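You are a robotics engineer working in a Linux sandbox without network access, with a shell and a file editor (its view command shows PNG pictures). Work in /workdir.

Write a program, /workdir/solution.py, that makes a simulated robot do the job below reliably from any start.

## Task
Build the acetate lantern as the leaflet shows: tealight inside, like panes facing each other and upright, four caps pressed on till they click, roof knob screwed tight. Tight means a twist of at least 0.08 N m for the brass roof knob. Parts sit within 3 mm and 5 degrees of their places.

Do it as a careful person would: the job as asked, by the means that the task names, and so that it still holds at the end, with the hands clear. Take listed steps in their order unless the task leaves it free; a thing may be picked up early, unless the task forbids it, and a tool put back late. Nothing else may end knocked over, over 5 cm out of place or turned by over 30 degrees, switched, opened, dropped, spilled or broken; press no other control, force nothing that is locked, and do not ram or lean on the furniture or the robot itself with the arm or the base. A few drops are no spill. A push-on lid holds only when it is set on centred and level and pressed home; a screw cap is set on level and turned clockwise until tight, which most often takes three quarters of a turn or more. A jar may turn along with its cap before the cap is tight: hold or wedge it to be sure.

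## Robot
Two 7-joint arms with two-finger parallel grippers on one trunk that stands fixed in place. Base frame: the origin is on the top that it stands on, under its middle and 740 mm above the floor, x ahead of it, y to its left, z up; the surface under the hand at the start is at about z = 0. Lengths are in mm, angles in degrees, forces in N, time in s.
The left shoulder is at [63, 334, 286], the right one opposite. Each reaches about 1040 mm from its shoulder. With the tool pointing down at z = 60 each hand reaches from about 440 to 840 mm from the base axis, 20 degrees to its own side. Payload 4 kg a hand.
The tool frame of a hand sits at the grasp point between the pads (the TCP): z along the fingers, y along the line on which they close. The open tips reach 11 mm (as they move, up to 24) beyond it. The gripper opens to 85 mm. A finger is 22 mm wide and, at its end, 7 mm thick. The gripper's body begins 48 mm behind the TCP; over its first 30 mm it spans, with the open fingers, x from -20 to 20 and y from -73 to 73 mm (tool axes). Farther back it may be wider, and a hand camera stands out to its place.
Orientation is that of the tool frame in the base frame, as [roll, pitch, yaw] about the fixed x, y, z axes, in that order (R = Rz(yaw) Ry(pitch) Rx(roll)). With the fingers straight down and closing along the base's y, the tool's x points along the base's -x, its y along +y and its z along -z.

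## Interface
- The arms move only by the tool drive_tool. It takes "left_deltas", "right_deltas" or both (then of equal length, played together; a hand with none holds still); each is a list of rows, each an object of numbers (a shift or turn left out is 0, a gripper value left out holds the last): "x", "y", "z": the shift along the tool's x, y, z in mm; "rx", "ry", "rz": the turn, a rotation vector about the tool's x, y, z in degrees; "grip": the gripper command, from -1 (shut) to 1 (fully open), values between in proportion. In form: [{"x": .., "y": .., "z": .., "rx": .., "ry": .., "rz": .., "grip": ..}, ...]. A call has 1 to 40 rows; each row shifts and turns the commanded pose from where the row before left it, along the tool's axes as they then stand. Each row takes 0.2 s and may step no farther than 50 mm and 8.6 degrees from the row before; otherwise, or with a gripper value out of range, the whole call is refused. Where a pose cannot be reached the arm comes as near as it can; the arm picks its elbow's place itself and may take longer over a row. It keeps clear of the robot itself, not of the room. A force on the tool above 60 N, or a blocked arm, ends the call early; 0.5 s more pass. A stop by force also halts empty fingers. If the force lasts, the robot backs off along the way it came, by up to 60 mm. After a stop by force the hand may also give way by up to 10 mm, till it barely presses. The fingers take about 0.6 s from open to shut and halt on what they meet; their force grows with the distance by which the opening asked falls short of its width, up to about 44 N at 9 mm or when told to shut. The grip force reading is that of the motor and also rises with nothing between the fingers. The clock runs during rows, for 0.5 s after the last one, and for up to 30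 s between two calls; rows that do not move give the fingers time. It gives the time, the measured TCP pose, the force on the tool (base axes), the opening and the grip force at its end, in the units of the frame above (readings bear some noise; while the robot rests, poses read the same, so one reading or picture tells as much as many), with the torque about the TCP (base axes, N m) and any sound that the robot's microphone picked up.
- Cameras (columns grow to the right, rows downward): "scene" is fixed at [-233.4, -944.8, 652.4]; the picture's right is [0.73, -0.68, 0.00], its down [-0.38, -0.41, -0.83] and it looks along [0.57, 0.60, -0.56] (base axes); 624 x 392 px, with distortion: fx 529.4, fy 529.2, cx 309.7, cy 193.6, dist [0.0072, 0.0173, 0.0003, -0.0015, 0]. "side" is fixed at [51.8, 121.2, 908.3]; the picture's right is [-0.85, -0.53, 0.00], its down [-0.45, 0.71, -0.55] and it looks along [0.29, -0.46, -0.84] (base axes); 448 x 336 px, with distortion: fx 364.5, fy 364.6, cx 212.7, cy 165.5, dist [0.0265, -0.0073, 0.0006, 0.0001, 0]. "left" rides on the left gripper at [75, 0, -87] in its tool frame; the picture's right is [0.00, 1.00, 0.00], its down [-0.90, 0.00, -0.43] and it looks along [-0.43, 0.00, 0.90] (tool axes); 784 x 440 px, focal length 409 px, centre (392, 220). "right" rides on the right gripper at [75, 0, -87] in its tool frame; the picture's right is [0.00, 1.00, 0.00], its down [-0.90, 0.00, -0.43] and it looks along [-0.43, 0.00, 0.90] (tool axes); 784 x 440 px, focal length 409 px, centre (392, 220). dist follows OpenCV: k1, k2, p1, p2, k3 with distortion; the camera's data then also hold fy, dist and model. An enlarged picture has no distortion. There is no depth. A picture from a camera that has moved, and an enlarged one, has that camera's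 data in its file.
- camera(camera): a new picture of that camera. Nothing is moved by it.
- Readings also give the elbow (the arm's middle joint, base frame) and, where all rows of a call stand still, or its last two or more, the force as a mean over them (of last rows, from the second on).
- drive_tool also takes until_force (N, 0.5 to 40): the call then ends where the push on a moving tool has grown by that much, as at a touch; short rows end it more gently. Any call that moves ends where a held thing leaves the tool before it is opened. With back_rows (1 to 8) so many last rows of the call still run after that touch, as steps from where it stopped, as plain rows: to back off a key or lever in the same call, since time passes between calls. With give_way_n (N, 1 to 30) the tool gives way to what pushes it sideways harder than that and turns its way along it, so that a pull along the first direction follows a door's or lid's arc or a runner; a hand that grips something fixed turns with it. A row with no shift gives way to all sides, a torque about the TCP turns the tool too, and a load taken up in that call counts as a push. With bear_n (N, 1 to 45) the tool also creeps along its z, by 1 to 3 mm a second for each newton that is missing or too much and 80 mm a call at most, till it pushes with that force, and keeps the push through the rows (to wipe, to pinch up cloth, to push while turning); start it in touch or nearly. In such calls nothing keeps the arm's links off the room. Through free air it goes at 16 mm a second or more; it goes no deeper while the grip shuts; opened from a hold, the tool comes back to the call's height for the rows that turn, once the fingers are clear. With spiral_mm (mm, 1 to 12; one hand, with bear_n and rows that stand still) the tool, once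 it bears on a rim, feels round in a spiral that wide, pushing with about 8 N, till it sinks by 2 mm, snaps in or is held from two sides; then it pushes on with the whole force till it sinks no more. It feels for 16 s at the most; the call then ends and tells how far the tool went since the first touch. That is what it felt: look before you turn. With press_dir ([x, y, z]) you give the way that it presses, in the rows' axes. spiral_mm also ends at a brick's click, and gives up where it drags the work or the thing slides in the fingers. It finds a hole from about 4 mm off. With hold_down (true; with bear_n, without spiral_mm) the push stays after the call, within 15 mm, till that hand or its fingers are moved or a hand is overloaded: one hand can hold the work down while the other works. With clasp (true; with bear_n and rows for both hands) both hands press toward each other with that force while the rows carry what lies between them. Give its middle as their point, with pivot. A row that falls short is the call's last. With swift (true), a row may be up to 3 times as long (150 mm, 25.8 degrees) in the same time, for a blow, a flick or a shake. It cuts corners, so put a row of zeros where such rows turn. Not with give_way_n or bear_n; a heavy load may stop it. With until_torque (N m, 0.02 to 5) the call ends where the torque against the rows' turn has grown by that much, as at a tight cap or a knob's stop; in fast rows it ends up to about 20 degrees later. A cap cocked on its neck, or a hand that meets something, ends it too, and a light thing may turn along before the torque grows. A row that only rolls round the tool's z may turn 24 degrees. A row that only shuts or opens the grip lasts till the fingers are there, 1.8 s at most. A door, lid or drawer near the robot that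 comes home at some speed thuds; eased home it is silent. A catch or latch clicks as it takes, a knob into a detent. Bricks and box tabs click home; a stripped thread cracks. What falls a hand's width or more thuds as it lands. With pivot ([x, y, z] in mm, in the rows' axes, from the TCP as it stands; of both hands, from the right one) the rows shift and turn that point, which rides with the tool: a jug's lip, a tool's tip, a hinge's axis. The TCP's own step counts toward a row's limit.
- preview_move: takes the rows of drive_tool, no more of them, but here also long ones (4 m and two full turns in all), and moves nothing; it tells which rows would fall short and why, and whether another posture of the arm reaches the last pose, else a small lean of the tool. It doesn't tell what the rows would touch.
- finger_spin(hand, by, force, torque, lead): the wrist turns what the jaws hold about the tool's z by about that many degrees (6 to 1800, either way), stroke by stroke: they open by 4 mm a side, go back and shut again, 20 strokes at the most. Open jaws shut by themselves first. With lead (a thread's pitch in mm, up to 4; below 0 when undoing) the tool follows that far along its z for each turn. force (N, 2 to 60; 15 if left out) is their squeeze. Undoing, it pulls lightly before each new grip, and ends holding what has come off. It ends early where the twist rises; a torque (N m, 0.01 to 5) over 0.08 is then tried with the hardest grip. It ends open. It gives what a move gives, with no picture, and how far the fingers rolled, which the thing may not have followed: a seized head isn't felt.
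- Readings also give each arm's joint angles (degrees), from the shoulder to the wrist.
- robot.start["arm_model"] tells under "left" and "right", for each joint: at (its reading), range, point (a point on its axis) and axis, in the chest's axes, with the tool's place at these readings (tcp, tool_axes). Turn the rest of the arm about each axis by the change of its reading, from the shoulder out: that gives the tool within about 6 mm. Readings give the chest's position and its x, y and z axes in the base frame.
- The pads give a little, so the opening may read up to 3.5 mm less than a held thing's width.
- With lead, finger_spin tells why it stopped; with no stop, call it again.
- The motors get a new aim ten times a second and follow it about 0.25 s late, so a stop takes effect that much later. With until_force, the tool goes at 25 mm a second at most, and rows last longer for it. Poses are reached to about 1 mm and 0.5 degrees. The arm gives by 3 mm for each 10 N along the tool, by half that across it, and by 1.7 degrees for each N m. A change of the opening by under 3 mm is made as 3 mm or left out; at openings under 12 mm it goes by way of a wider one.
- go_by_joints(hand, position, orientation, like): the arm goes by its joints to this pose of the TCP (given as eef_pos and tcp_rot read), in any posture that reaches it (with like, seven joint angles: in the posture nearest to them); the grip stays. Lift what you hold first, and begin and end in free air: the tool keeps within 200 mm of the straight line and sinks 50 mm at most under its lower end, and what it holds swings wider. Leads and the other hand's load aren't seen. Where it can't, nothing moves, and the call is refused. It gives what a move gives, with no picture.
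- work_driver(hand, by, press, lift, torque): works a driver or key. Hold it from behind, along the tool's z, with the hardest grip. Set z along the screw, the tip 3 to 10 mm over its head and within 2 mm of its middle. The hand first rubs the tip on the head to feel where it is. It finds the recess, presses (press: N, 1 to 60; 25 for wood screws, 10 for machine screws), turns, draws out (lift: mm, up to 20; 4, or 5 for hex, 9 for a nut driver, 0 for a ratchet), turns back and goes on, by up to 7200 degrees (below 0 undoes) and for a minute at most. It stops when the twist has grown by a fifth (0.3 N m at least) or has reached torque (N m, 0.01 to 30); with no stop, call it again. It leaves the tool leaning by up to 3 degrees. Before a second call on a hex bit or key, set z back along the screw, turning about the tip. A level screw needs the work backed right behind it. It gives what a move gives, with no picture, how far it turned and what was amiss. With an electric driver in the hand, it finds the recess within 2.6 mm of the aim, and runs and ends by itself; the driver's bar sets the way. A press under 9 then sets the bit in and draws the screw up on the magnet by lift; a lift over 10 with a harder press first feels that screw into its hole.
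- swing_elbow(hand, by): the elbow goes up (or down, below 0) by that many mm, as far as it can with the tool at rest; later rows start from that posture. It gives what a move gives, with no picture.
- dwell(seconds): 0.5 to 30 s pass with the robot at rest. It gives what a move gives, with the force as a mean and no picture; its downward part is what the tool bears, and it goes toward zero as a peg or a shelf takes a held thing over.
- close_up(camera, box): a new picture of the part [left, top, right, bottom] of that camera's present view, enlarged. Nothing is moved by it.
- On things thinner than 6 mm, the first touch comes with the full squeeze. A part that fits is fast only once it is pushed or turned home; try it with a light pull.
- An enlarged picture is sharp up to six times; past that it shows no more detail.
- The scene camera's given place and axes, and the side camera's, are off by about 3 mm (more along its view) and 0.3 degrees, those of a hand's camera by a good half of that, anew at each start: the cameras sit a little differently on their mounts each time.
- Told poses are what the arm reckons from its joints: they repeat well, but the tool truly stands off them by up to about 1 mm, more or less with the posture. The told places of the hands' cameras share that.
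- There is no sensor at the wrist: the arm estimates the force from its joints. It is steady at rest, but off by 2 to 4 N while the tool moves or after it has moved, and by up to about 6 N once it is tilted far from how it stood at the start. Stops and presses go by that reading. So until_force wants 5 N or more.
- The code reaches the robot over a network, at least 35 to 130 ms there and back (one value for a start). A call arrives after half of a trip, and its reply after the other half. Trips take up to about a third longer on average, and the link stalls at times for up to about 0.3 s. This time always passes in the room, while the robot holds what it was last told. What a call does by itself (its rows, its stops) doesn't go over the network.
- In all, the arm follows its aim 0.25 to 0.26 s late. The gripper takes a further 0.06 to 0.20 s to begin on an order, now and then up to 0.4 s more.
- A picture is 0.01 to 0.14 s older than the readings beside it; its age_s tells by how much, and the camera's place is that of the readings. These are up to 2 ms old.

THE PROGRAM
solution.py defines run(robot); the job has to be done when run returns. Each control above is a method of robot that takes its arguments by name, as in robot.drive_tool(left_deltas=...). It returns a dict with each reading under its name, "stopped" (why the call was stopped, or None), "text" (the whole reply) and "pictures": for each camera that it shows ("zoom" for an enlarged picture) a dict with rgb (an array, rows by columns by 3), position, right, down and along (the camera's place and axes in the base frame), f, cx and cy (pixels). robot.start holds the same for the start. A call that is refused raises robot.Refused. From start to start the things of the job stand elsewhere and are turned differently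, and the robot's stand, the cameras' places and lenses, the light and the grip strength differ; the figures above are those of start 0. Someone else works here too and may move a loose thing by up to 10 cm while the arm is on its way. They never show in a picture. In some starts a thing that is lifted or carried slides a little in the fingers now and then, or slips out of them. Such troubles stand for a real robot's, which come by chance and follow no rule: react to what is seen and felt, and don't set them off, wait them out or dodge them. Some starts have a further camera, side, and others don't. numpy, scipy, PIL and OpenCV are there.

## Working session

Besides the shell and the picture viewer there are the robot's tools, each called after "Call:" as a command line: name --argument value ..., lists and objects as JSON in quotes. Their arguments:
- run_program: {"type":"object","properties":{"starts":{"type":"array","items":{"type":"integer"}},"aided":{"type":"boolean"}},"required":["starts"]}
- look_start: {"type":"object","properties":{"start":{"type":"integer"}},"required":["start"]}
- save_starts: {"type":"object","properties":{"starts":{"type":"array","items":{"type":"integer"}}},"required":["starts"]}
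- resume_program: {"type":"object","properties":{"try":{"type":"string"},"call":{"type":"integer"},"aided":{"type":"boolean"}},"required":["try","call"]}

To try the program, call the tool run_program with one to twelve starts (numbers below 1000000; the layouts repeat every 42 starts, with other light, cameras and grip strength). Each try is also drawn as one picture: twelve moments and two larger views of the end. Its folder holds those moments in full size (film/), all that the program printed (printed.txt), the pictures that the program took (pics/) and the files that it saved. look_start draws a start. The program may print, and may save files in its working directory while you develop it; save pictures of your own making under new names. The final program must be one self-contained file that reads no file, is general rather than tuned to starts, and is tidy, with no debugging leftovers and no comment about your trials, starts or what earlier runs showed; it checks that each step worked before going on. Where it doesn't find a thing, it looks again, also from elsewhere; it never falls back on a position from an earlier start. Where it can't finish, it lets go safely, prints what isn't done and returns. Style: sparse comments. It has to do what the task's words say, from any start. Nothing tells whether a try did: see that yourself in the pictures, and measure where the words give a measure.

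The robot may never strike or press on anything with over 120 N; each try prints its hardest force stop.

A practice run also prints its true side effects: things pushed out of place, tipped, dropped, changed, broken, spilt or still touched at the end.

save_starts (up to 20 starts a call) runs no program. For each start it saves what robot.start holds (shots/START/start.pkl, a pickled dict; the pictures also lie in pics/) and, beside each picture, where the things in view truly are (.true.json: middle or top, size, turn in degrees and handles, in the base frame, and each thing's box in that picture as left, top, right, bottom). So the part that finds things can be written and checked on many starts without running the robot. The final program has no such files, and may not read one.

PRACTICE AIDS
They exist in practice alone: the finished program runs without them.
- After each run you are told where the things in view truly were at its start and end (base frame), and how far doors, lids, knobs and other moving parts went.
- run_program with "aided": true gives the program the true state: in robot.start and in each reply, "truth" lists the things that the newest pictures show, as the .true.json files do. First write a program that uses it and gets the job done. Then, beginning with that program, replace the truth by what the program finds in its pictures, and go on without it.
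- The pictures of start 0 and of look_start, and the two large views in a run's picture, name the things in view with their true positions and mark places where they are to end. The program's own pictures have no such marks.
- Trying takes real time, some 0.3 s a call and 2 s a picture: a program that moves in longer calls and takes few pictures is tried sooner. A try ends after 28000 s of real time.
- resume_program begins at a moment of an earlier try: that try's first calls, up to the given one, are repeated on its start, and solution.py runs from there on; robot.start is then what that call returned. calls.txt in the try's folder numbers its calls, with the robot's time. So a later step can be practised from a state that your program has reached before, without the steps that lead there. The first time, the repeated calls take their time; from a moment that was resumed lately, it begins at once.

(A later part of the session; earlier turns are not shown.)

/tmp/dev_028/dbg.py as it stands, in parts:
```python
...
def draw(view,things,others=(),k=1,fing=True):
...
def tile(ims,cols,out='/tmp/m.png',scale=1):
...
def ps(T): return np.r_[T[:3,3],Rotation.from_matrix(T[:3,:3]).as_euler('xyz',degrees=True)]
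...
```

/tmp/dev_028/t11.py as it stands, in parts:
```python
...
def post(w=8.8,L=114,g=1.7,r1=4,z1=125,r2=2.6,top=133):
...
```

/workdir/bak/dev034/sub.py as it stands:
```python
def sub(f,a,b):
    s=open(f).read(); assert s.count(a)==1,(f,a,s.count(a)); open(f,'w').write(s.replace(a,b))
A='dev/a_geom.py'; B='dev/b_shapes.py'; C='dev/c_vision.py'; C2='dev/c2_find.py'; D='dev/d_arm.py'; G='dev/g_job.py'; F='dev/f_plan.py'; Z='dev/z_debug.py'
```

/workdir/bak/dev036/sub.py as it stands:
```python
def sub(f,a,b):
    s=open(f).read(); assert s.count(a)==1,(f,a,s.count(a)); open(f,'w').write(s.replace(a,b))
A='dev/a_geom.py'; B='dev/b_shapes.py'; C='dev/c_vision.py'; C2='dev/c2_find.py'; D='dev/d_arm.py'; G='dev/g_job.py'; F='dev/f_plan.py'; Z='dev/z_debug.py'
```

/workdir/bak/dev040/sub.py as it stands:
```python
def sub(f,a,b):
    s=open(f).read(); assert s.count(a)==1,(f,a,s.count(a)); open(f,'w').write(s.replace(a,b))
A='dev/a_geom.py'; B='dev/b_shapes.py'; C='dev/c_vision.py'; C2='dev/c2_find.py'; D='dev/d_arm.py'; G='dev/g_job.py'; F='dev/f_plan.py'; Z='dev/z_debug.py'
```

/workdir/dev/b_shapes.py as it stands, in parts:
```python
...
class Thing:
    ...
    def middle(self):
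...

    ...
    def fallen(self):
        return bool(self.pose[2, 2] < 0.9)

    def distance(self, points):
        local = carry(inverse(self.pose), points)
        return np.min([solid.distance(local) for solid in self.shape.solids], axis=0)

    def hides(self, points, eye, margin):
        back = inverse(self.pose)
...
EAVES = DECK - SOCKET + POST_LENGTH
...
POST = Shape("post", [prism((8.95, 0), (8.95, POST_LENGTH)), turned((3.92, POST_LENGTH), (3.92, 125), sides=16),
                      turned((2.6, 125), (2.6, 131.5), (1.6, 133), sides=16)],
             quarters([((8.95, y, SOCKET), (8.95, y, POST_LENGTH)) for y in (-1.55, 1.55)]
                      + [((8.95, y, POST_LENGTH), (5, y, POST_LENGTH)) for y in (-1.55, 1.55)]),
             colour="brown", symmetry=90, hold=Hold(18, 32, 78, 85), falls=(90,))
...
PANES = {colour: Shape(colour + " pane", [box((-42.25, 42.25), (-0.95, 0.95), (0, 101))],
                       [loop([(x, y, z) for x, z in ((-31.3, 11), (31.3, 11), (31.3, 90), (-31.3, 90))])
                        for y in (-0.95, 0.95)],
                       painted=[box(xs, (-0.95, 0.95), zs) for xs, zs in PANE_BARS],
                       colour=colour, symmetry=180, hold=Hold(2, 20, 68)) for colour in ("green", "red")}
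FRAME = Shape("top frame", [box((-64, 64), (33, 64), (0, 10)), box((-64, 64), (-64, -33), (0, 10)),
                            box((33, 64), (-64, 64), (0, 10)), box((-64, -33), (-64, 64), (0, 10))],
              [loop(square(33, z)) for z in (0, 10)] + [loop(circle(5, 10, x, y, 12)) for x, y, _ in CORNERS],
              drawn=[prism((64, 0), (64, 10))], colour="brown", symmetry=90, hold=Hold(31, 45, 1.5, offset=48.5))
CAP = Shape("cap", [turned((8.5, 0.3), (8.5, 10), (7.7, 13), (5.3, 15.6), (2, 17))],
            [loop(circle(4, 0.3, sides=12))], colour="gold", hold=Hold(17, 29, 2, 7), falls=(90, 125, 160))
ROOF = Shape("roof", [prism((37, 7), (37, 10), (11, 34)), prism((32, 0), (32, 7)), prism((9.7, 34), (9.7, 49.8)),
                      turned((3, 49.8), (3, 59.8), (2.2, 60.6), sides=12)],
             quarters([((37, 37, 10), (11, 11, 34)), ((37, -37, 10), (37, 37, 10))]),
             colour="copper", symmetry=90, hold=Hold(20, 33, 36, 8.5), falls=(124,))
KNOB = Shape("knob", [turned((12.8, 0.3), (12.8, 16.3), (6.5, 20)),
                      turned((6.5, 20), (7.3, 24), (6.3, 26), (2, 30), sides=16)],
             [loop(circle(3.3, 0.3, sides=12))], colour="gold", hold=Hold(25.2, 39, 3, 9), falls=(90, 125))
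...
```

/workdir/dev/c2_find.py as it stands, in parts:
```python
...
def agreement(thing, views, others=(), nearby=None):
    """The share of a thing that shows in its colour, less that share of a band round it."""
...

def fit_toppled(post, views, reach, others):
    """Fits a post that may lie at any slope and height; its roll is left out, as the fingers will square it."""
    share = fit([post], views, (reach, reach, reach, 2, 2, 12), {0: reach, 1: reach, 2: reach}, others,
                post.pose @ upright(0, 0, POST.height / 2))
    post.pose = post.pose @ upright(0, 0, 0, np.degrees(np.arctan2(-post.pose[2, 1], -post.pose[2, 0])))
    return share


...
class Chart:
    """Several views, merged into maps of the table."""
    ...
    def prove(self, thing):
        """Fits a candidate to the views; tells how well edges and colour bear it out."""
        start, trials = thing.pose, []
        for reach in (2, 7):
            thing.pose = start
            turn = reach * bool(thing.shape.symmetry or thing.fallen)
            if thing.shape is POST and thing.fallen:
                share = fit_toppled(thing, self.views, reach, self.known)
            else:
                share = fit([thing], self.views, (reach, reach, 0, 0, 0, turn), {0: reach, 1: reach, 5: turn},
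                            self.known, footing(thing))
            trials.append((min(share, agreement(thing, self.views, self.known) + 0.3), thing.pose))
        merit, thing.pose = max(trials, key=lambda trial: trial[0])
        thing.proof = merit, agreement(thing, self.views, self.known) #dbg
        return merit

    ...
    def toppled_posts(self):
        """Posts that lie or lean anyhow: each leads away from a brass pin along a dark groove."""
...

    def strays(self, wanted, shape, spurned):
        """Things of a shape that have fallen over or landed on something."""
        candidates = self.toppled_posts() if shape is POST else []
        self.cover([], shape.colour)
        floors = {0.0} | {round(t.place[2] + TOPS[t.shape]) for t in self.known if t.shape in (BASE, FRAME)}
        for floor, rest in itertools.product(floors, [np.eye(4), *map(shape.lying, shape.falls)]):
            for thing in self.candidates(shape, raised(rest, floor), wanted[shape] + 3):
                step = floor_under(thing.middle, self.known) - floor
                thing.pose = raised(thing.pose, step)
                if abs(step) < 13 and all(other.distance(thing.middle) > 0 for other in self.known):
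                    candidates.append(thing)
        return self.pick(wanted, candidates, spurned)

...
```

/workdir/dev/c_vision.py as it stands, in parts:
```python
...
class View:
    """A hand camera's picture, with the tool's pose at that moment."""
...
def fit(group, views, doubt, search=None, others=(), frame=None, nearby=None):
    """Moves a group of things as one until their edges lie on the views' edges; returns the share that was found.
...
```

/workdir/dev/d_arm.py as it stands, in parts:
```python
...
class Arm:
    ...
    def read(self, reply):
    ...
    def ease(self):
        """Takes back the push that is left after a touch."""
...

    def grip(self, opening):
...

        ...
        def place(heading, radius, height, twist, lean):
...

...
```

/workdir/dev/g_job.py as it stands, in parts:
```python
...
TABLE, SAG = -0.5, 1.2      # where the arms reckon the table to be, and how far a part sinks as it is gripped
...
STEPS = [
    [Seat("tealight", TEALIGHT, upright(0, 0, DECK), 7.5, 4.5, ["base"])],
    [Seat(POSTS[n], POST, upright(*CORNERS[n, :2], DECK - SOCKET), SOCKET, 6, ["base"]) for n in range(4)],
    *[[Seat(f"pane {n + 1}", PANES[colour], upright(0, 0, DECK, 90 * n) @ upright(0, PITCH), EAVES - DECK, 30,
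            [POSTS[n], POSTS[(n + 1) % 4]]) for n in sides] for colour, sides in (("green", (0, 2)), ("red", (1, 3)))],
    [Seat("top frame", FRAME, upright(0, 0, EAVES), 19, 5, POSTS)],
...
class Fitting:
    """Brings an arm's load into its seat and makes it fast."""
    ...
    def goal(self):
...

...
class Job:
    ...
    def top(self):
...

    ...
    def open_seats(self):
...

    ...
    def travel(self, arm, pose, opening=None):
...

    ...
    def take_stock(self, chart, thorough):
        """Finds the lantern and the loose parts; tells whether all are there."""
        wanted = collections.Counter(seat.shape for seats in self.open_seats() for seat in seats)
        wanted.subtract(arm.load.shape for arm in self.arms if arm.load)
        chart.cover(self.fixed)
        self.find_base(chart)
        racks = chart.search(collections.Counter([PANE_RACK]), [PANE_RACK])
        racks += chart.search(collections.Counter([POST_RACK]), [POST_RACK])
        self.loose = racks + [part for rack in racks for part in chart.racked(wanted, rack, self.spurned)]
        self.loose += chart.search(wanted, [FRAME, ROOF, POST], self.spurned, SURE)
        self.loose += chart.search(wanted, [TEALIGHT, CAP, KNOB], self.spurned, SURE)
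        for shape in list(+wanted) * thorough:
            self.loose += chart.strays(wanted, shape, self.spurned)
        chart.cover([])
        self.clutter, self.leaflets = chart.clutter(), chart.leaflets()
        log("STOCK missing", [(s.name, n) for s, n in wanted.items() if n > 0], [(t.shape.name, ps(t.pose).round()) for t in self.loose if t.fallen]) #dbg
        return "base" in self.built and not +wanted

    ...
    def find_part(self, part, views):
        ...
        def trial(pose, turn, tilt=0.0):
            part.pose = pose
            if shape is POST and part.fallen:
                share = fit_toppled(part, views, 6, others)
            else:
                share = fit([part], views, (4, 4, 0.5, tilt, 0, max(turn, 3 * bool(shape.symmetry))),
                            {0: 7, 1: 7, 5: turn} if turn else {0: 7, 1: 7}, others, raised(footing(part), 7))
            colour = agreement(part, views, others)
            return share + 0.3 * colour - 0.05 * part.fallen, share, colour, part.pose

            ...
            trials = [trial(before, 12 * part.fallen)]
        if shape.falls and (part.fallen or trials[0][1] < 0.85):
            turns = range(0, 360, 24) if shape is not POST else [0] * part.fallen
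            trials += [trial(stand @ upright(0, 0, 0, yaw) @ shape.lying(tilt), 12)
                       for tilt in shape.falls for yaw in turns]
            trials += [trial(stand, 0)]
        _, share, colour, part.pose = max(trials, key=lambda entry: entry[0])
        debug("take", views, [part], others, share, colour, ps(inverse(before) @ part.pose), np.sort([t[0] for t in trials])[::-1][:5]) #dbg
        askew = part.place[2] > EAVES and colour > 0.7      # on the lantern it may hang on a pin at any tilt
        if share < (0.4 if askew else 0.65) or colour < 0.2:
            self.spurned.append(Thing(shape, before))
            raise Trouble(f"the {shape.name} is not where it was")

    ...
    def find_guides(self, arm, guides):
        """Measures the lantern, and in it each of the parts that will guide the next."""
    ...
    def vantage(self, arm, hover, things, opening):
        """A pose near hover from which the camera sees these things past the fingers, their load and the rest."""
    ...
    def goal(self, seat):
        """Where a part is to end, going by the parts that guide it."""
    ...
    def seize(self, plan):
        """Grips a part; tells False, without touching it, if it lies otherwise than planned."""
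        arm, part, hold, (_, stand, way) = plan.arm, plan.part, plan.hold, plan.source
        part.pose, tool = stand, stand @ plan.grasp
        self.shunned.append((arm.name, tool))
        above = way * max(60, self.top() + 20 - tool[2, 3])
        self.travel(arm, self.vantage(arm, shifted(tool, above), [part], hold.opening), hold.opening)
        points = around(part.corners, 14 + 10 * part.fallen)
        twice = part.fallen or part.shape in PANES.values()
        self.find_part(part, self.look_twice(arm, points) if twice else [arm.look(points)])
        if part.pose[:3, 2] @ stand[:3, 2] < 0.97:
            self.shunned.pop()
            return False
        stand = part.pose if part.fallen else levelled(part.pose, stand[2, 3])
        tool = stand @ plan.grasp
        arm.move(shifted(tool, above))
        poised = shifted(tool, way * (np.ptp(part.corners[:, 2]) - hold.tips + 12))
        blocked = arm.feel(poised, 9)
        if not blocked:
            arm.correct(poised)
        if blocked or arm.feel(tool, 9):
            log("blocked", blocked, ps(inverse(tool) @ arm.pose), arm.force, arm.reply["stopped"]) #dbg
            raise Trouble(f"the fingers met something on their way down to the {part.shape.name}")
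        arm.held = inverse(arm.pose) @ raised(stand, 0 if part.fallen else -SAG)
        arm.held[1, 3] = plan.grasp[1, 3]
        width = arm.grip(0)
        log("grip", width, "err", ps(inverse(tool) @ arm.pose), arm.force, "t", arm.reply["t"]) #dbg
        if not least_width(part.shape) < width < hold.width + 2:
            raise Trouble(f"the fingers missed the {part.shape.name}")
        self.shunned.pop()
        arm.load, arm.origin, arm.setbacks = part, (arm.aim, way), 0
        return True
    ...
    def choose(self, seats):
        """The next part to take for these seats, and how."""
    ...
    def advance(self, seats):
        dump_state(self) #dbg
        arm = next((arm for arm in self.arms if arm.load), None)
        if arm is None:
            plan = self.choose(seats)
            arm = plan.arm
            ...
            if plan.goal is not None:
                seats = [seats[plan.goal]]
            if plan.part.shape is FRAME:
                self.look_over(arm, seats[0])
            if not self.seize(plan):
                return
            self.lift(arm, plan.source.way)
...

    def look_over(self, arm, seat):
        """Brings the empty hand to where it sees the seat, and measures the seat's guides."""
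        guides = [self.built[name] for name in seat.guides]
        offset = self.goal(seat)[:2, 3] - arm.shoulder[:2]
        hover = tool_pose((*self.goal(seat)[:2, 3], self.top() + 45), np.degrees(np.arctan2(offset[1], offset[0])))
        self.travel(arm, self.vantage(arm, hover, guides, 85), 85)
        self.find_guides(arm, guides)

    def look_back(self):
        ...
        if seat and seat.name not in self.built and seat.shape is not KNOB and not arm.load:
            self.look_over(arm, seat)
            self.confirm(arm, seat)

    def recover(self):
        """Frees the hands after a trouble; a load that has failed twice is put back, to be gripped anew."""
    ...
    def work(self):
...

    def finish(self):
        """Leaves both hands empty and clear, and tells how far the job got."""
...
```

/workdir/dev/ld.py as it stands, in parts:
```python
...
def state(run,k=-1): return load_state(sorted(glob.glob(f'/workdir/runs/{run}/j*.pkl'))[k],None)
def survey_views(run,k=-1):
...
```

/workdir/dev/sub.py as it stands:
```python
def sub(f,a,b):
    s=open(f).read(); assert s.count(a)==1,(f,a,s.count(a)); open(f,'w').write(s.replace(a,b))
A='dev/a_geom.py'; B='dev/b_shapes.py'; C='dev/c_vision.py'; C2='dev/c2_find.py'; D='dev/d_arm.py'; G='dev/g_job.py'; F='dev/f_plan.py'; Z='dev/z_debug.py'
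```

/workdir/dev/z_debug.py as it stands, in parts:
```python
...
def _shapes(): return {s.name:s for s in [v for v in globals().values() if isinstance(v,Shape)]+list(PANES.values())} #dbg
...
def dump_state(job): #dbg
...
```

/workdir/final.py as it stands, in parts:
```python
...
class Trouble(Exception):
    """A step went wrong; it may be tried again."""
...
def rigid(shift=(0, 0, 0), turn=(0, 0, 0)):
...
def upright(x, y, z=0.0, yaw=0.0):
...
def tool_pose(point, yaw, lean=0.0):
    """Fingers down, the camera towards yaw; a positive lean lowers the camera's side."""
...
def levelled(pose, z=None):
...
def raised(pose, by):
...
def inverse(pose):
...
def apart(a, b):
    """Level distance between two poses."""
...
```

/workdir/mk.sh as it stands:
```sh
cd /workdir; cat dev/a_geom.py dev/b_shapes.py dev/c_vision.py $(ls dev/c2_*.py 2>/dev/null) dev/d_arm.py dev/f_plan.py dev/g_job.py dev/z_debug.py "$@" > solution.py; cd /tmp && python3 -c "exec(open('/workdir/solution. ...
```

```bash
cd /workdir; cp -r dev bak/dev042; cat dev/ld.py; cat dev/t19.py; python3 - <<'E'
exec(open('dev/sub.py').read())
sub(B,'''        return bool(self.pose[2, 2] < 0.9)
''','''        return bool(self.pose[2, 2] < 0.9)

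    @property
    def perched(self):
        """Whether a loose part stands on the lantern, where its height and slant are open."""
        return bool(self.place[2] > 12 and not self.fallen)
''')
sub(C2,'''def fit_toppled(post, views, reach, others):
    """Fits a post that may lie at any slope and height; its roll is left out, as the fingers will square it."""
    share = fit([post], views, (reach, reach, reach, 2, 2, 12), {0: reach, 1: reach, 2: reach}, others,
                post.pose @ upright(0, 0, POST.height / 2))
    post.pose = post.pose @ upright(0, 0, 0, np.degrees(np.arctan2(-post.pose[2, 1], -post.pose[2, 0])))
    return share
''','''def rests_freely(thing):
    return thing.perched or thing.shape is POST and thing.fallen


def fit_freely(thing, views, reach, others):
    """Fits a thing that may rest at any height and slope."""
    shape, start, trials = thing.shape, thing.pose, []
    for slant in itertools.product((0, -4, 4) if shape in (FRAME, ROOF) else (0,), repeat=2):
        thing.pose = start @ rigid(turn=(*slant, 0))
        share = fit([thing], views, (reach, reach, reach, 2, 2, 12 * bool(shape.symmetry)),
                    {0: reach, 1: reach, 2: reach}, others, thing.pose @ upright(0, 0, shape.height / 2))
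        trials.append((share, thing.pose))
    share, pose = max(trials, key=lambda trial: trial[0])
    # the fingers will square a lying post, so its roll is left out
    thing.pose = pose @ upright(0, 0, 0, np.degrees(np.arctan2(-pose[2, 1], -pose[2, 0])) * thing.fallen)
    return share
''')
sub(C2,'''            if thing.shape is POST and thing.fallen:
                share = fit_toppled(thing, self.views, reach, self.known)
''','''            if rests_freely(thing):
                share = fit_freely(thing, self.views, reach, self.known)
''')
sub(C2,'''    def strays(self, wanted, shape, spurned):
        """Things of a shape that have fallen over or landed on something."""
        candidates = self.toppled_posts() if shape is POST else []
''','''    def perches(self, shape, goal):
        """Ways in which a part may have come to rest on the lantern, short of its goal."""
        things = [Thing(shape, raised(goal, height)) for height in (4, 10)]
        if shape in (FRAME, ROOF):
            things += Chart(self.views).candidates(shape, upright(0, 0, goal[2, 3] + 10), 3)
        return [thing for thing in things if apart(thing.pose, goal) < 60]

    def strays(self, wanted, shape, goals, spurned):
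        """Things of a shape that have fallen over or landed on something."""
        candidates = [thing for goal in goals for thing in self.perches(shape, goal)]
        candidates += self.toppled_posts() if shape is POST else []
''')
sub(G,'''            self.loose += chart.strays(wanted, shape, self.spurned)
''','''            goals = [self.goal(seat) for seat in self.open_seats()[0] if seat.shape is shape and "base" in self.built]
            self.loose += chart.strays(wanted, shape, goals, self.spurned)
''')
sub(G,'''            if shape is POST and part.fallen:
                share = fit_toppled(part, views, 6, others)
''','''            if rests_freely(part):
                share = fit_freely(part, views, 6, others)
''')
sub(G,'''        twice = part.fallen or part.shape in PANES.values()
''','''        twice = part.fallen or part.perched or part.shape in PANES.values()
''')
sub(G,'''        stand = part.pose if part.fallen else levelled(part.pose, stand[2, 3])
''','''        stand = part.pose if part.fallen or part.perched else levelled(part.pose, stand[2, 3])
''')
sub(G,'''raised(stand, 0 if part.fallen else -SAG)''','''raised(stand, 0 if part.fallen or part.perched else -SAG)''')
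sub(G,'''                self.look_over(arm, seats[0])
''','''                self.find_guides(arm, self.hover(arm, seats[0]))
''')
sub(G,'''    def look_over(self, arm, seat):
        """Brings the empty hand to where it sees the seat, and measures the seat's guides."""
''','''    def hover(self, arm, seat):
        """Brings the empty hand to where it sees the seat's guides, and returns those."""
''')
sub(G,'''        hover = tool_pose((*self.goal(seat)[:2, 3], self.top() + 45), np.degrees(np.arctan2(offset[1], offset[0])))
        self.travel(arm, self.vantage(arm, hover, guides, 85), 85)
        self.find_guides(arm, guides)
''','''        above = tool_pose((*self.goal(seat)[:2, 3], self.top() + 45), np.degrees(np.arctan2(offset[1], offset[0])))
        self.travel(arm, self.vantage(arm, above, guides, 85), 85)
        return guides
''')
sub(G,'''            self.look_over(arm, seat)
''','''            self.hover(arm, seat)
''')
E
sh mk.sh; ls runs/042_start312/s*.pkl
```

```text
for f in 'a_geom b_shapes c_vision c2_find d_arm f_plan g_job dbg'.split(): exec(open(f'/workdir/dev/{f}.py').read())
os.chdir('/tmp'); exec(open('/workdir/dev/z_debug.py').read()); os.chdir('/workdir')
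def log(*a): print(*[round(x,2) if isinstance(x,float) else x for x in a])
def debug(*a): pass
def state(run,k=-1): return load_state(sorted(glob.glob(f'/workdir/runs/{run}/j*.pkl'))[k],None)
def survey_views(run,k=-1):
    d=pickle.load(open(sorted(glob.glob(f'/workdir/runs/{run}/s[0-9]*.pkl'))[k],'rb'))
    return [View(dict(rgb=cv2.imdecode(p,1),f=f,cx=c[0],cy=c[1]),T,M,o,g) for p,f,c,T,M,o,g,L in d['views']],d
exec(open('/workdir/dev/ld.py').read())
import sys
_log=log
def log(*a):
    if a[0].strip() in('STOCK missing',) or (a[0].strip()=='cand' and a[1]=='post' and len(sys.argv)<3): _log(*a)
for run in sys.argv[1:]:
    job=state(run); V,d=survey_views(run)
    T=eval([l for l in open(f'runs/{run}/log.txt') if l.startswith('TRUTH')][-1][6:])
    T=[t for t in T if t['name']=='lantern post']
    for seat in STEPS[1]:
        if seat.name not in job.built and any(norm(np.array(t['centre'])-job.goal(seat)[:3,3]-UP*66.5)<4 for t in T): job.built[seat.name]=Thing(POST,job.goal(seat))
    t0=time.time(); job.take_stock(Chart(V),True)
    print(run,'time',round(time.time()-t0),'truth',[(t['centre'],t['yaw'],t['tilt']) for t in T if t['tilt']])
    for t in job.loose:
        if t.shape is POST: print('  ',t.middle.round(1),'tilt',round(np.degrees(np.arccos(min(1,t.pose[2,2]))),1),'roll',round(np.degrees(np.arcsin(t.pose[2,1])),1),np.round(t.proof,2))
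    dump_state(job); os.rename(sorted(glob.glob('j*.pkl'))[-1],f'/tmp/{run}.pkl')
    try:
        t0=time.time(); p=job.choose(job.open_seats()[0]); tg,tl=job.planner().release(p.arm,p.part,inverse(p.source.pose@p.grasp)@p.part.pose,p.hold.opening,job.planner().stages(POST,[job.goal(s) for s in job.open_seats()[0]]))
        print('   plan',p.arm.name,round(p.cost,1),ps(p.grasp).round(),p.source.way.round(1),tl,round(time.time()-t0))
    except Trouble as e: print('   ',e)
runs/042_start312/s01.pkl
runs/042_start312/s02.pkl
runs/042_start312/s03.pkl
runs/042_start312/s04.pkl
runs/042_start312/s05.pkl
runs/042_start312/s06.pkl
runs/042_start312/s07.pkl
runs/042_start312/s08.pkl
runs/042_start312/s09.pkl
runs/042_start312/s10.pkl
runs/042_start312/s11.pkl
runs/042_start312/s12.pkl
```

```bash
cd /workdir; cat show.py; cat dev/dbg.py; cat > dev/t21.py <<'E'
exec(open('/workdir/dev/ld.py').read())
import sys
_log=log
def log(*a):
    if a[0].strip() in('STOCK missing',) or (a[0].strip()=='cand' and a[1]==sys.argv[3]): _log(*a)
run=sys.argv[1]; k=int(sys.argv[2])
job=state(run); V,d=survey_views(run,k)
t0=time.time(); job.take_stock(Chart(V),True); print(time.time()-t0)
for t in job.loose:
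    if t.perched: print(t.shape.name,ps(t.pose),t.middle)
p=job.choose(job.open_seats()[0]); print(p.arm.name,p.cost,ps(p.grasp),p.goal,ps(p.source.pose))
E
python3 dev/t21.py 042_start312 2 "top frame"
```

```text
import sys
for f in 'a_geom b_shapes c_vision dbg'.split(): exec(open(f'/workdir/dev/{f}.py').read())
SH={s.name:s for s in [v for v in globals().values() if isinstance(v,Shape)]+list(PANES.values())}
def load(run,n):
    d=pickle.load(open(f'/workdir/runs/{run}/d{int(n):03d}.pkl','rb'))
    v=View(dict(rgb=cv2.imdecode(d['png'],1),f=d['f'],cx=d['c'][0],cy=d['c'][1]),d['tool'],d['mount'],d['opening'])
    mk=lambda L:[Thing(SH[n],p) for n,p in L if n in SH]
    return v,mk(d['things']),mk(d['others']),d['tag']
if __name__=='__main__':
    cols,scale=int(sys.argv[1]),float(sys.argv[2]); ims=[]
    for a in sys.argv[3:]:
        if '_' in a: run=a; continue
        v,T,O,tag=load(run,a.strip('r')); im=draw(v,[] if 'r' in a else T,T+O); cv2.putText(im,f'{run} {a} {tag}',(4,16),0,.55,(0,255,255),1); ims.append(im)
    tile(ims,cols,scale=scale)
import pickle, json, glob, sys, os
np.set_printoptions(precision=2,suppress=True,linewidth=170)
def cam_of(p):
    C=np.eye(4); C[:3,:3]=Rotation.from_matrix(np.array([p['right'],p['down'],p['along']]).T).as_matrix(); C[:3,3]=p['position']; return C
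def file_view(f,opening=85):
    p=json.load(open(f.replace('.png','.json'))); p['rgb']=cv2.imread(f)[:,:,::-1].copy()
    return View(p,cam_of(p)@inverse(MOUNT),MOUNT,opening)
def draw(view,things,others=(),k=1,fing=True):
    im=cv2.resize(view.rgb[:,:,::-1],None,fx=k,fy=k,interpolation=cv2.INTER_CUBIC)
    for t in things:
        P,_=edge_points(t,view,[view.fingers]*fing+[o for o in others if o is not t])
        for u in (view.project(carry(t.pose,P))+0.5)*k-0.5: cv2.circle(im,tuple(int(round(x*16)) for x in u),10,(255,255,0),-1,cv2.LINE_AA,4)
    return im
def tile(ims,cols,out='/tmp/m.png',scale=1):
    h=max(i.shape[0] for i in ims);w=max(i.shape[1] for i in ims)
    W=np.zeros((h*((len(ims)+cols-1)//cols),w*cols,3),np.uint8)
    for k,i in enumerate(ims): W[h*(k//cols):h*(k//cols)+i.shape[0],w*(k%cols):w*(k%cols)+i.shape[1]]=i
    cv2.imwrite(out,cv2.resize(W,None,fx=scale,fy=scale,interpolation=cv2.INTER_AREA))
def ps(T): return np.r_[T[:3,3],Rotation.from_matrix(T[:3,:3]).as_euler('xyz',degrees=True)]
def load_views(f):
    return [(t,View(p,T,M,o)) for t,p,T,M,o in pickle.load(open(f,'rb'))]
   cand top frame [ 212.47 -419.06    0.      0.      0.     29.76] [0.36 0.09] 0.36 False
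   cand top frame [ 267.49 -403.76  132.81    0.51    5.36   30.09] [0.92 0.96] 0.92 False
   cand top frame [ 267.46 -403.75  132.73    0.54    5.43   30.1 ] [0.92 0.96] 0.92 False
   cand top frame [ 267.61 -403.76  133.05    0.37    5.08   30.07] [0.92 0.97] 0.92 False
STOCK missing [] []
29.583971738815308
top frame [ 267.49 -403.76  132.81    0.51    5.36   30.09] [ 267.92 -403.56  137.79]
left 7.5593510032487785 [ -2.63  48.5   27.27 180.   -22.     0.  ] 0 [ 267.49 -403.76  132.81    0.      0.    -59.91]
```

```bash
cd /workdir; cat > dev/t22.py <<'E'
exec(open('/workdir/dev/ld.py').read())
SH=_shapes()
def load(run,n):
    d=pickle.load(open(f'/workdir/runs/{run}/d{int(n):03d}.pkl','rb'))
    v=View(dict(rgb=cv2.imdecode(d['png'],1),f=d['f'],cx=d['c'][0],cy=d['c'][1]),d['tool'],d['mount'],d['opening'],d['grey'])
    mk=lambda L:[Thing(SH[n],p) for n,p in L if n in SH]
    return v,mk(d['things']),mk(d['others'])
def ff(thing,views,reach,others,slant):
    shape, start, trials = thing.shape, thing.pose, []
    mid=upright(0,0,shape.height/2)
    for sl in itertools.product((0,-slant,slant),repeat=2):
        thing.pose = start @mid@ rigid(turn=(*sl, 0))@inverse(mid)
        share = fit([thing], views, (reach, reach, reach, slant/2, slant/2, 0),{0: reach, 1: reach, 2: reach}, others, thing.pose @ mid)
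        trials.append((share, thing.pose)); print('   ',sl,round(share,2),thing.middle,thing.pose[:3,2])
    share, thing.pose = max(trials, key=lambda trial: trial[0]); return share
ims=[]
for a in (1,3,5):
    v1,T,O=load('041_start303',a); v2,_,_=load('041_start303',a+1)
    t=Thing(CAP,upright(246,-51,142)); t.pose=upright(*T[0].middle[:2],142)
    print(a,ff(t,[v1,v2],6,O,25),agreement(t,[v1,v2],O))
    ims+=[draw(v,[t],O) for v in (v1,v2)]
tile(ims,2,scale=.8)
E
python3 dev/t22.py
```

```text
    (0, 0) 0.56 [247.13 -62.78 148.94] [ 0.01 -0.15  0.99]
    (0, -25) 0.56 [246.83 -62.74 148.74] [-0.36 -0.12  0.93]
    (0, 25) 0.59 [247.27 -59.72 145.57] [0.41 0.11 0.91]
    (-25, 0) 0.47 [247.3  -59.8  145.87] [0.08 0.4  0.91]
    (-25, -25) 0.4 [246.92 -59.5  145.54] [-0.31  0.49  0.82]
    (-25, 25) 0.64 [247.48 -60.04 145.85] [0.52 0.21 0.83]
    (25, 0) 0.76 [246.58 -62.43 148.6 ] [ 0.07 -0.55  0.83]
    (25, -25) 0.56 [246.95 -62.74 149.08] [-0.54 -0.42  0.73]
    (25, 25) 0.67 [248.05 -61.02 147.27] [ 0.53 -0.39  0.76]
1 0.7552447552447552 0.9157476355023442
    (0, 0) 0.52 [246.7  -62.52 148.32] [ 0.08 -0.12  0.99]
    (0, -25) 0.58 [246.69 -62.53 148.5 ] [-0.49 -0.19  0.85]
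    (0, 25) 0.38 [251.49 -60.28 153.61] [0.43 0.04 0.9 ]
    (-25, 0) 0.39 [247.69 -59.77 146.81] [0.02 0.52 0.85]
    (-25, -25) 0.43 [248.53 -60.02 149.18] [-0.44  0.53  0.73]
    (-25, 25) 0.45 [249.9  -60.29 150.36] [0.51 0.33 0.79]
    (25, 0) 0.76 [246.83 -62.   148.32] [ 0.1  -0.52  0.85]
    (25, -25) 0.51 [245.85 -61.3  146.52] [-0.56 -0.42  0.71]
    (25, 25) 0.77 [246.42 -62.33 148.3 ] [ 0.34 -0.39  0.86]
3 0.7699115044247787 0.8409328733732064
    (0, 0) 0.7 [246.89 -62.74 148.29] [ 0.19 -0.01  0.98]
    (0, -25) 0.54 [247.12 -62.68 148.67] [-0.36 -0.08  0.93]
    (0, 25) 0.71 [246.83 -62.63 148.4 ] [ 0.34 -0.11  0.93]
    (-25, 0) 0.53 [247.23 -62.7  148.73] [0.01 0.25 0.97]
    (-25, -25) 0.47 [247.25 -62.79 148.69] [-0.2   0.32  0.93]
    (-25, 25) 0.41 [249.91 -59.34 151.9 ] [0.51 0.39 0.76]
    (25, 0) 0.7 [247.07 -62.45 148.85] [ 0.06 -0.48  0.87]
    (25, -25) 0.56 [247.12 -62.6  148.82] [-0.36 -0.48  0.8 ]
    (25, 25) 0.66 [246.93 -62.54 148.61] [ 0.31 -0.37  0.88]
5 0.7092198581560284 0.8416341538983771
```

View /tmp/m.png

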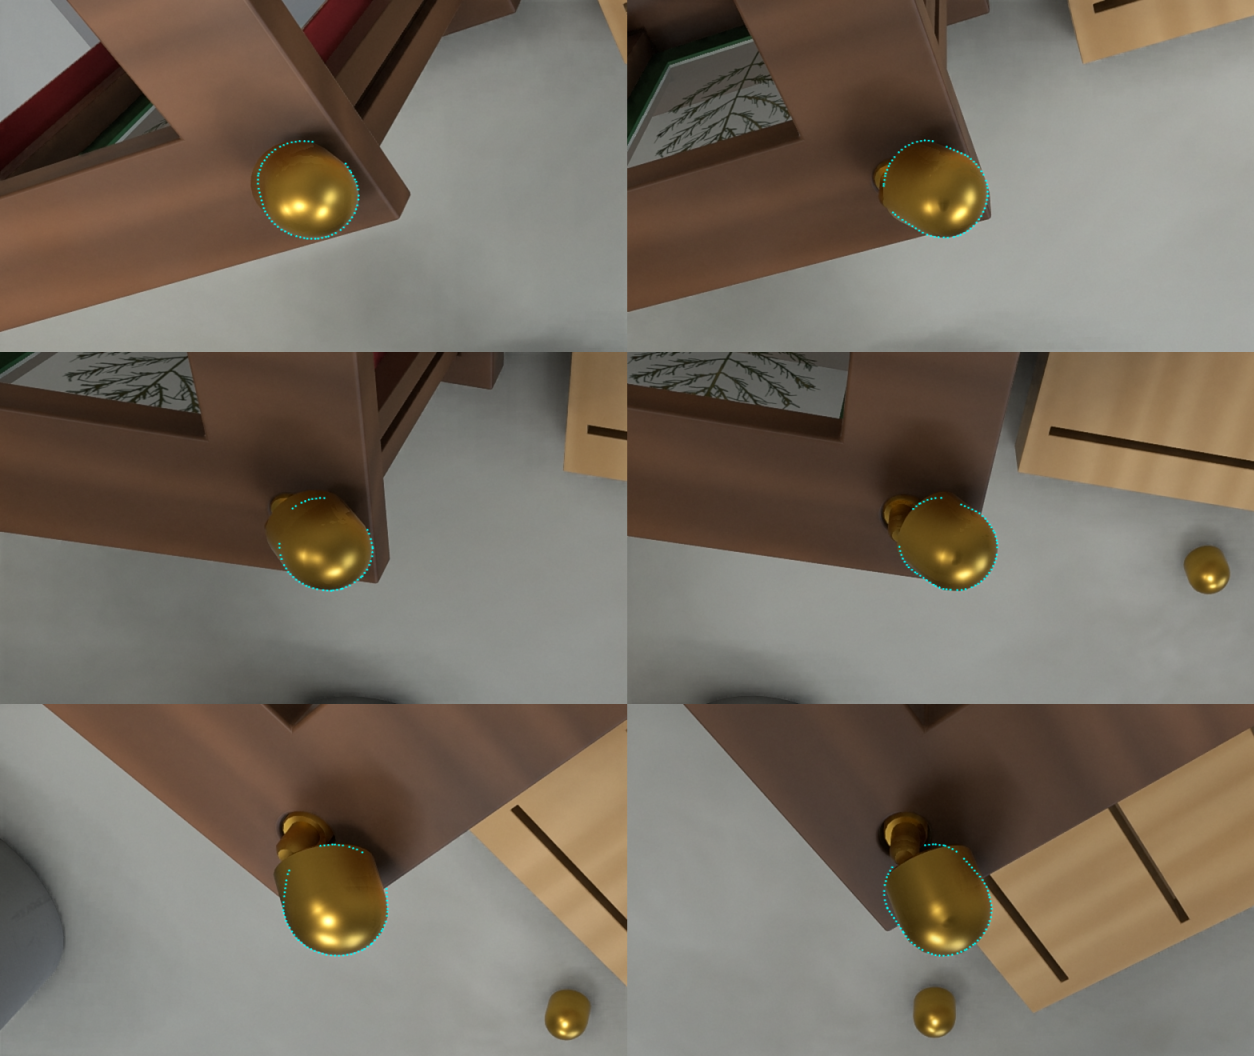

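```bash
cd /workdir; python3 - <<'E'
exec(open('dev/sub.py').read())
sub(G,"""        askew = part.place[2] > EAVES and colour > 0.7      # on the lantern it may hang on a pin at any tilt
""","""        askew = shape is CAP and part.place[2] > EAVES and colour > 0.7     # it may lean on a pin at any tilt
""")
E
sh mk.sh; awk '$2>570 && $2<590' runs/042_start312/calls.txt; cat > resume.txt <<'E'
042_start312
STEPS.pop(5)
done=set(); _descend=Fitting.descend
def descend(self,aside):
    sh=self.part.shape
    if sh in (ROOF,KNOB) and sh not in done:
        done.add(sh)
        _descend(self,(4,1.5) if sh is ROOF else (0,0))
        self.arm.ease(); self.arm.load=None; self.arm.grip(self.arm.width+12)
        raise Trouble('injected '+sh.name)
    _descend(self,aside)
Fitting.descend=descend
for attempt in range(6):
    try:
        job.recover(); job.work()
        break
    except Trouble as t: log('TROUBLE',t); dump_state(job)
job.finish()
E
```

```text
357 570.7 s drive_tool
358 571.8 s dwell
359 571.8 s close_up
360 573.8 s drive_tool
361 575.5 s drive_tool
362 577.3 s drive_tool
363 578.6 s drive_tool
364 579.7 s dwell
365 580.7 s dwell
366 581.7 s drive_tool
367 582.8 s drive_tool
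368 584.6 s drive_tool
369 585.6 s dwell
370 585.7 s camera
371 586.9 s dwell
372 588.0 s dwell
373 588.7 s drive_tool
374 589.7 s drive_tool
```

Call:
resume_program --try "042_start312" --call 363

```text
start 312: the program ran to its end; ended at 1614 s after 545 calls; force stops 0; side effects: none; picture: runs/043_start312/film.png
truly, at the start (base frame, mm): lantern base middle [266.0, -403.0, 17.0], turned -150.0 degrees; lantern post middle [232.0, -264.0, 72.0], turned -91.0 degrees; lantern post middle [278.0, -264.0, 72.0], turned -91.0 degrees; lantern post middle [324.0, -265.0, 72.0], turned -91.0 degrees; lantern post middle [370.0, -265.0, 72.0], turned -91.0 degrees; battery tealight middle [145.0, -209.0, 18.0], turned 43.0 degrees; green lantern pane middle [238.0, -581.0, 55.0], turned -100.0 degrees; green lantern pane middle [143.0, -565.0, 55.0], turned -100.0 degrees; red lantern pane middle [191.0, -573.0, 55.0], turned -100.0 degrees; red lantern pane middle [285.0, -590.0, 55.0], turned -100.0 degrees; lantern top frame middle [504.0, -152.0, 5.0], turned -175.0 degrees; copper lantern roof middle [329.0, -89.0, 31.0], turned -96.0 degrees; gold post cap middle [372.0, -664.0, 9.0], turned 74.0 degrees; gold post cap middle [390.0, -703.0, 9.0], turned -134.0 degrees; gold post cap middle [364.0, -563.0, 9.0], turned 40.0 degrees; gold post cap middle [220.0, -737.0, 9.0], turned 62.0 degrees
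truly, at the end (base frame, mm): lantern base middle [266.0, -403.0, 17.0], turned -150.0 degrees; lantern post middle [249.0, -469.0, 80.0], turned -150.0 degrees; lantern post middle [284.0, -338.0, 80.0], turned -150.0 degrees; lantern post middle [332.0, -421.0, 80.0], turned -150.0 degrees; lantern post middle [200.0, -385.0, 80.0], turned 120.0 degrees; battery tealight middle [267.0, -403.0, 44.0], turned 153.0 degrees; green lantern pane middle [291.0, -445.0, 76.0], turned 30.0 degrees; green lantern pane middle [242.0, -361.0, 76.0], turned 30.0 degrees; red lantern pane middle [224.0, -427.0, 76.0], turned -60.0 degrees; red lantern pane middle [308.0, -379.0, 76.0], turned -60.0 degrees; lantern top frame middle [266.0, -403.0, 133.0], turned 120.0 degrees; copper lantern roof middle [266.0, -403.0, 162.0], turned 119.0 degrees; gold post cap middle [372.0, -664.0, 9.0], turned 74.0 degrees; gold post cap middle [390.0, -703.0, 9.0], turned -134.0 degrees; gold post cap middle [364.0, -563.0, 9.0], turned 40.0 degrees; gold post cap middle [220.0, -737.0, 9.0], turned 62.0 degrees
Not done: knob.
```

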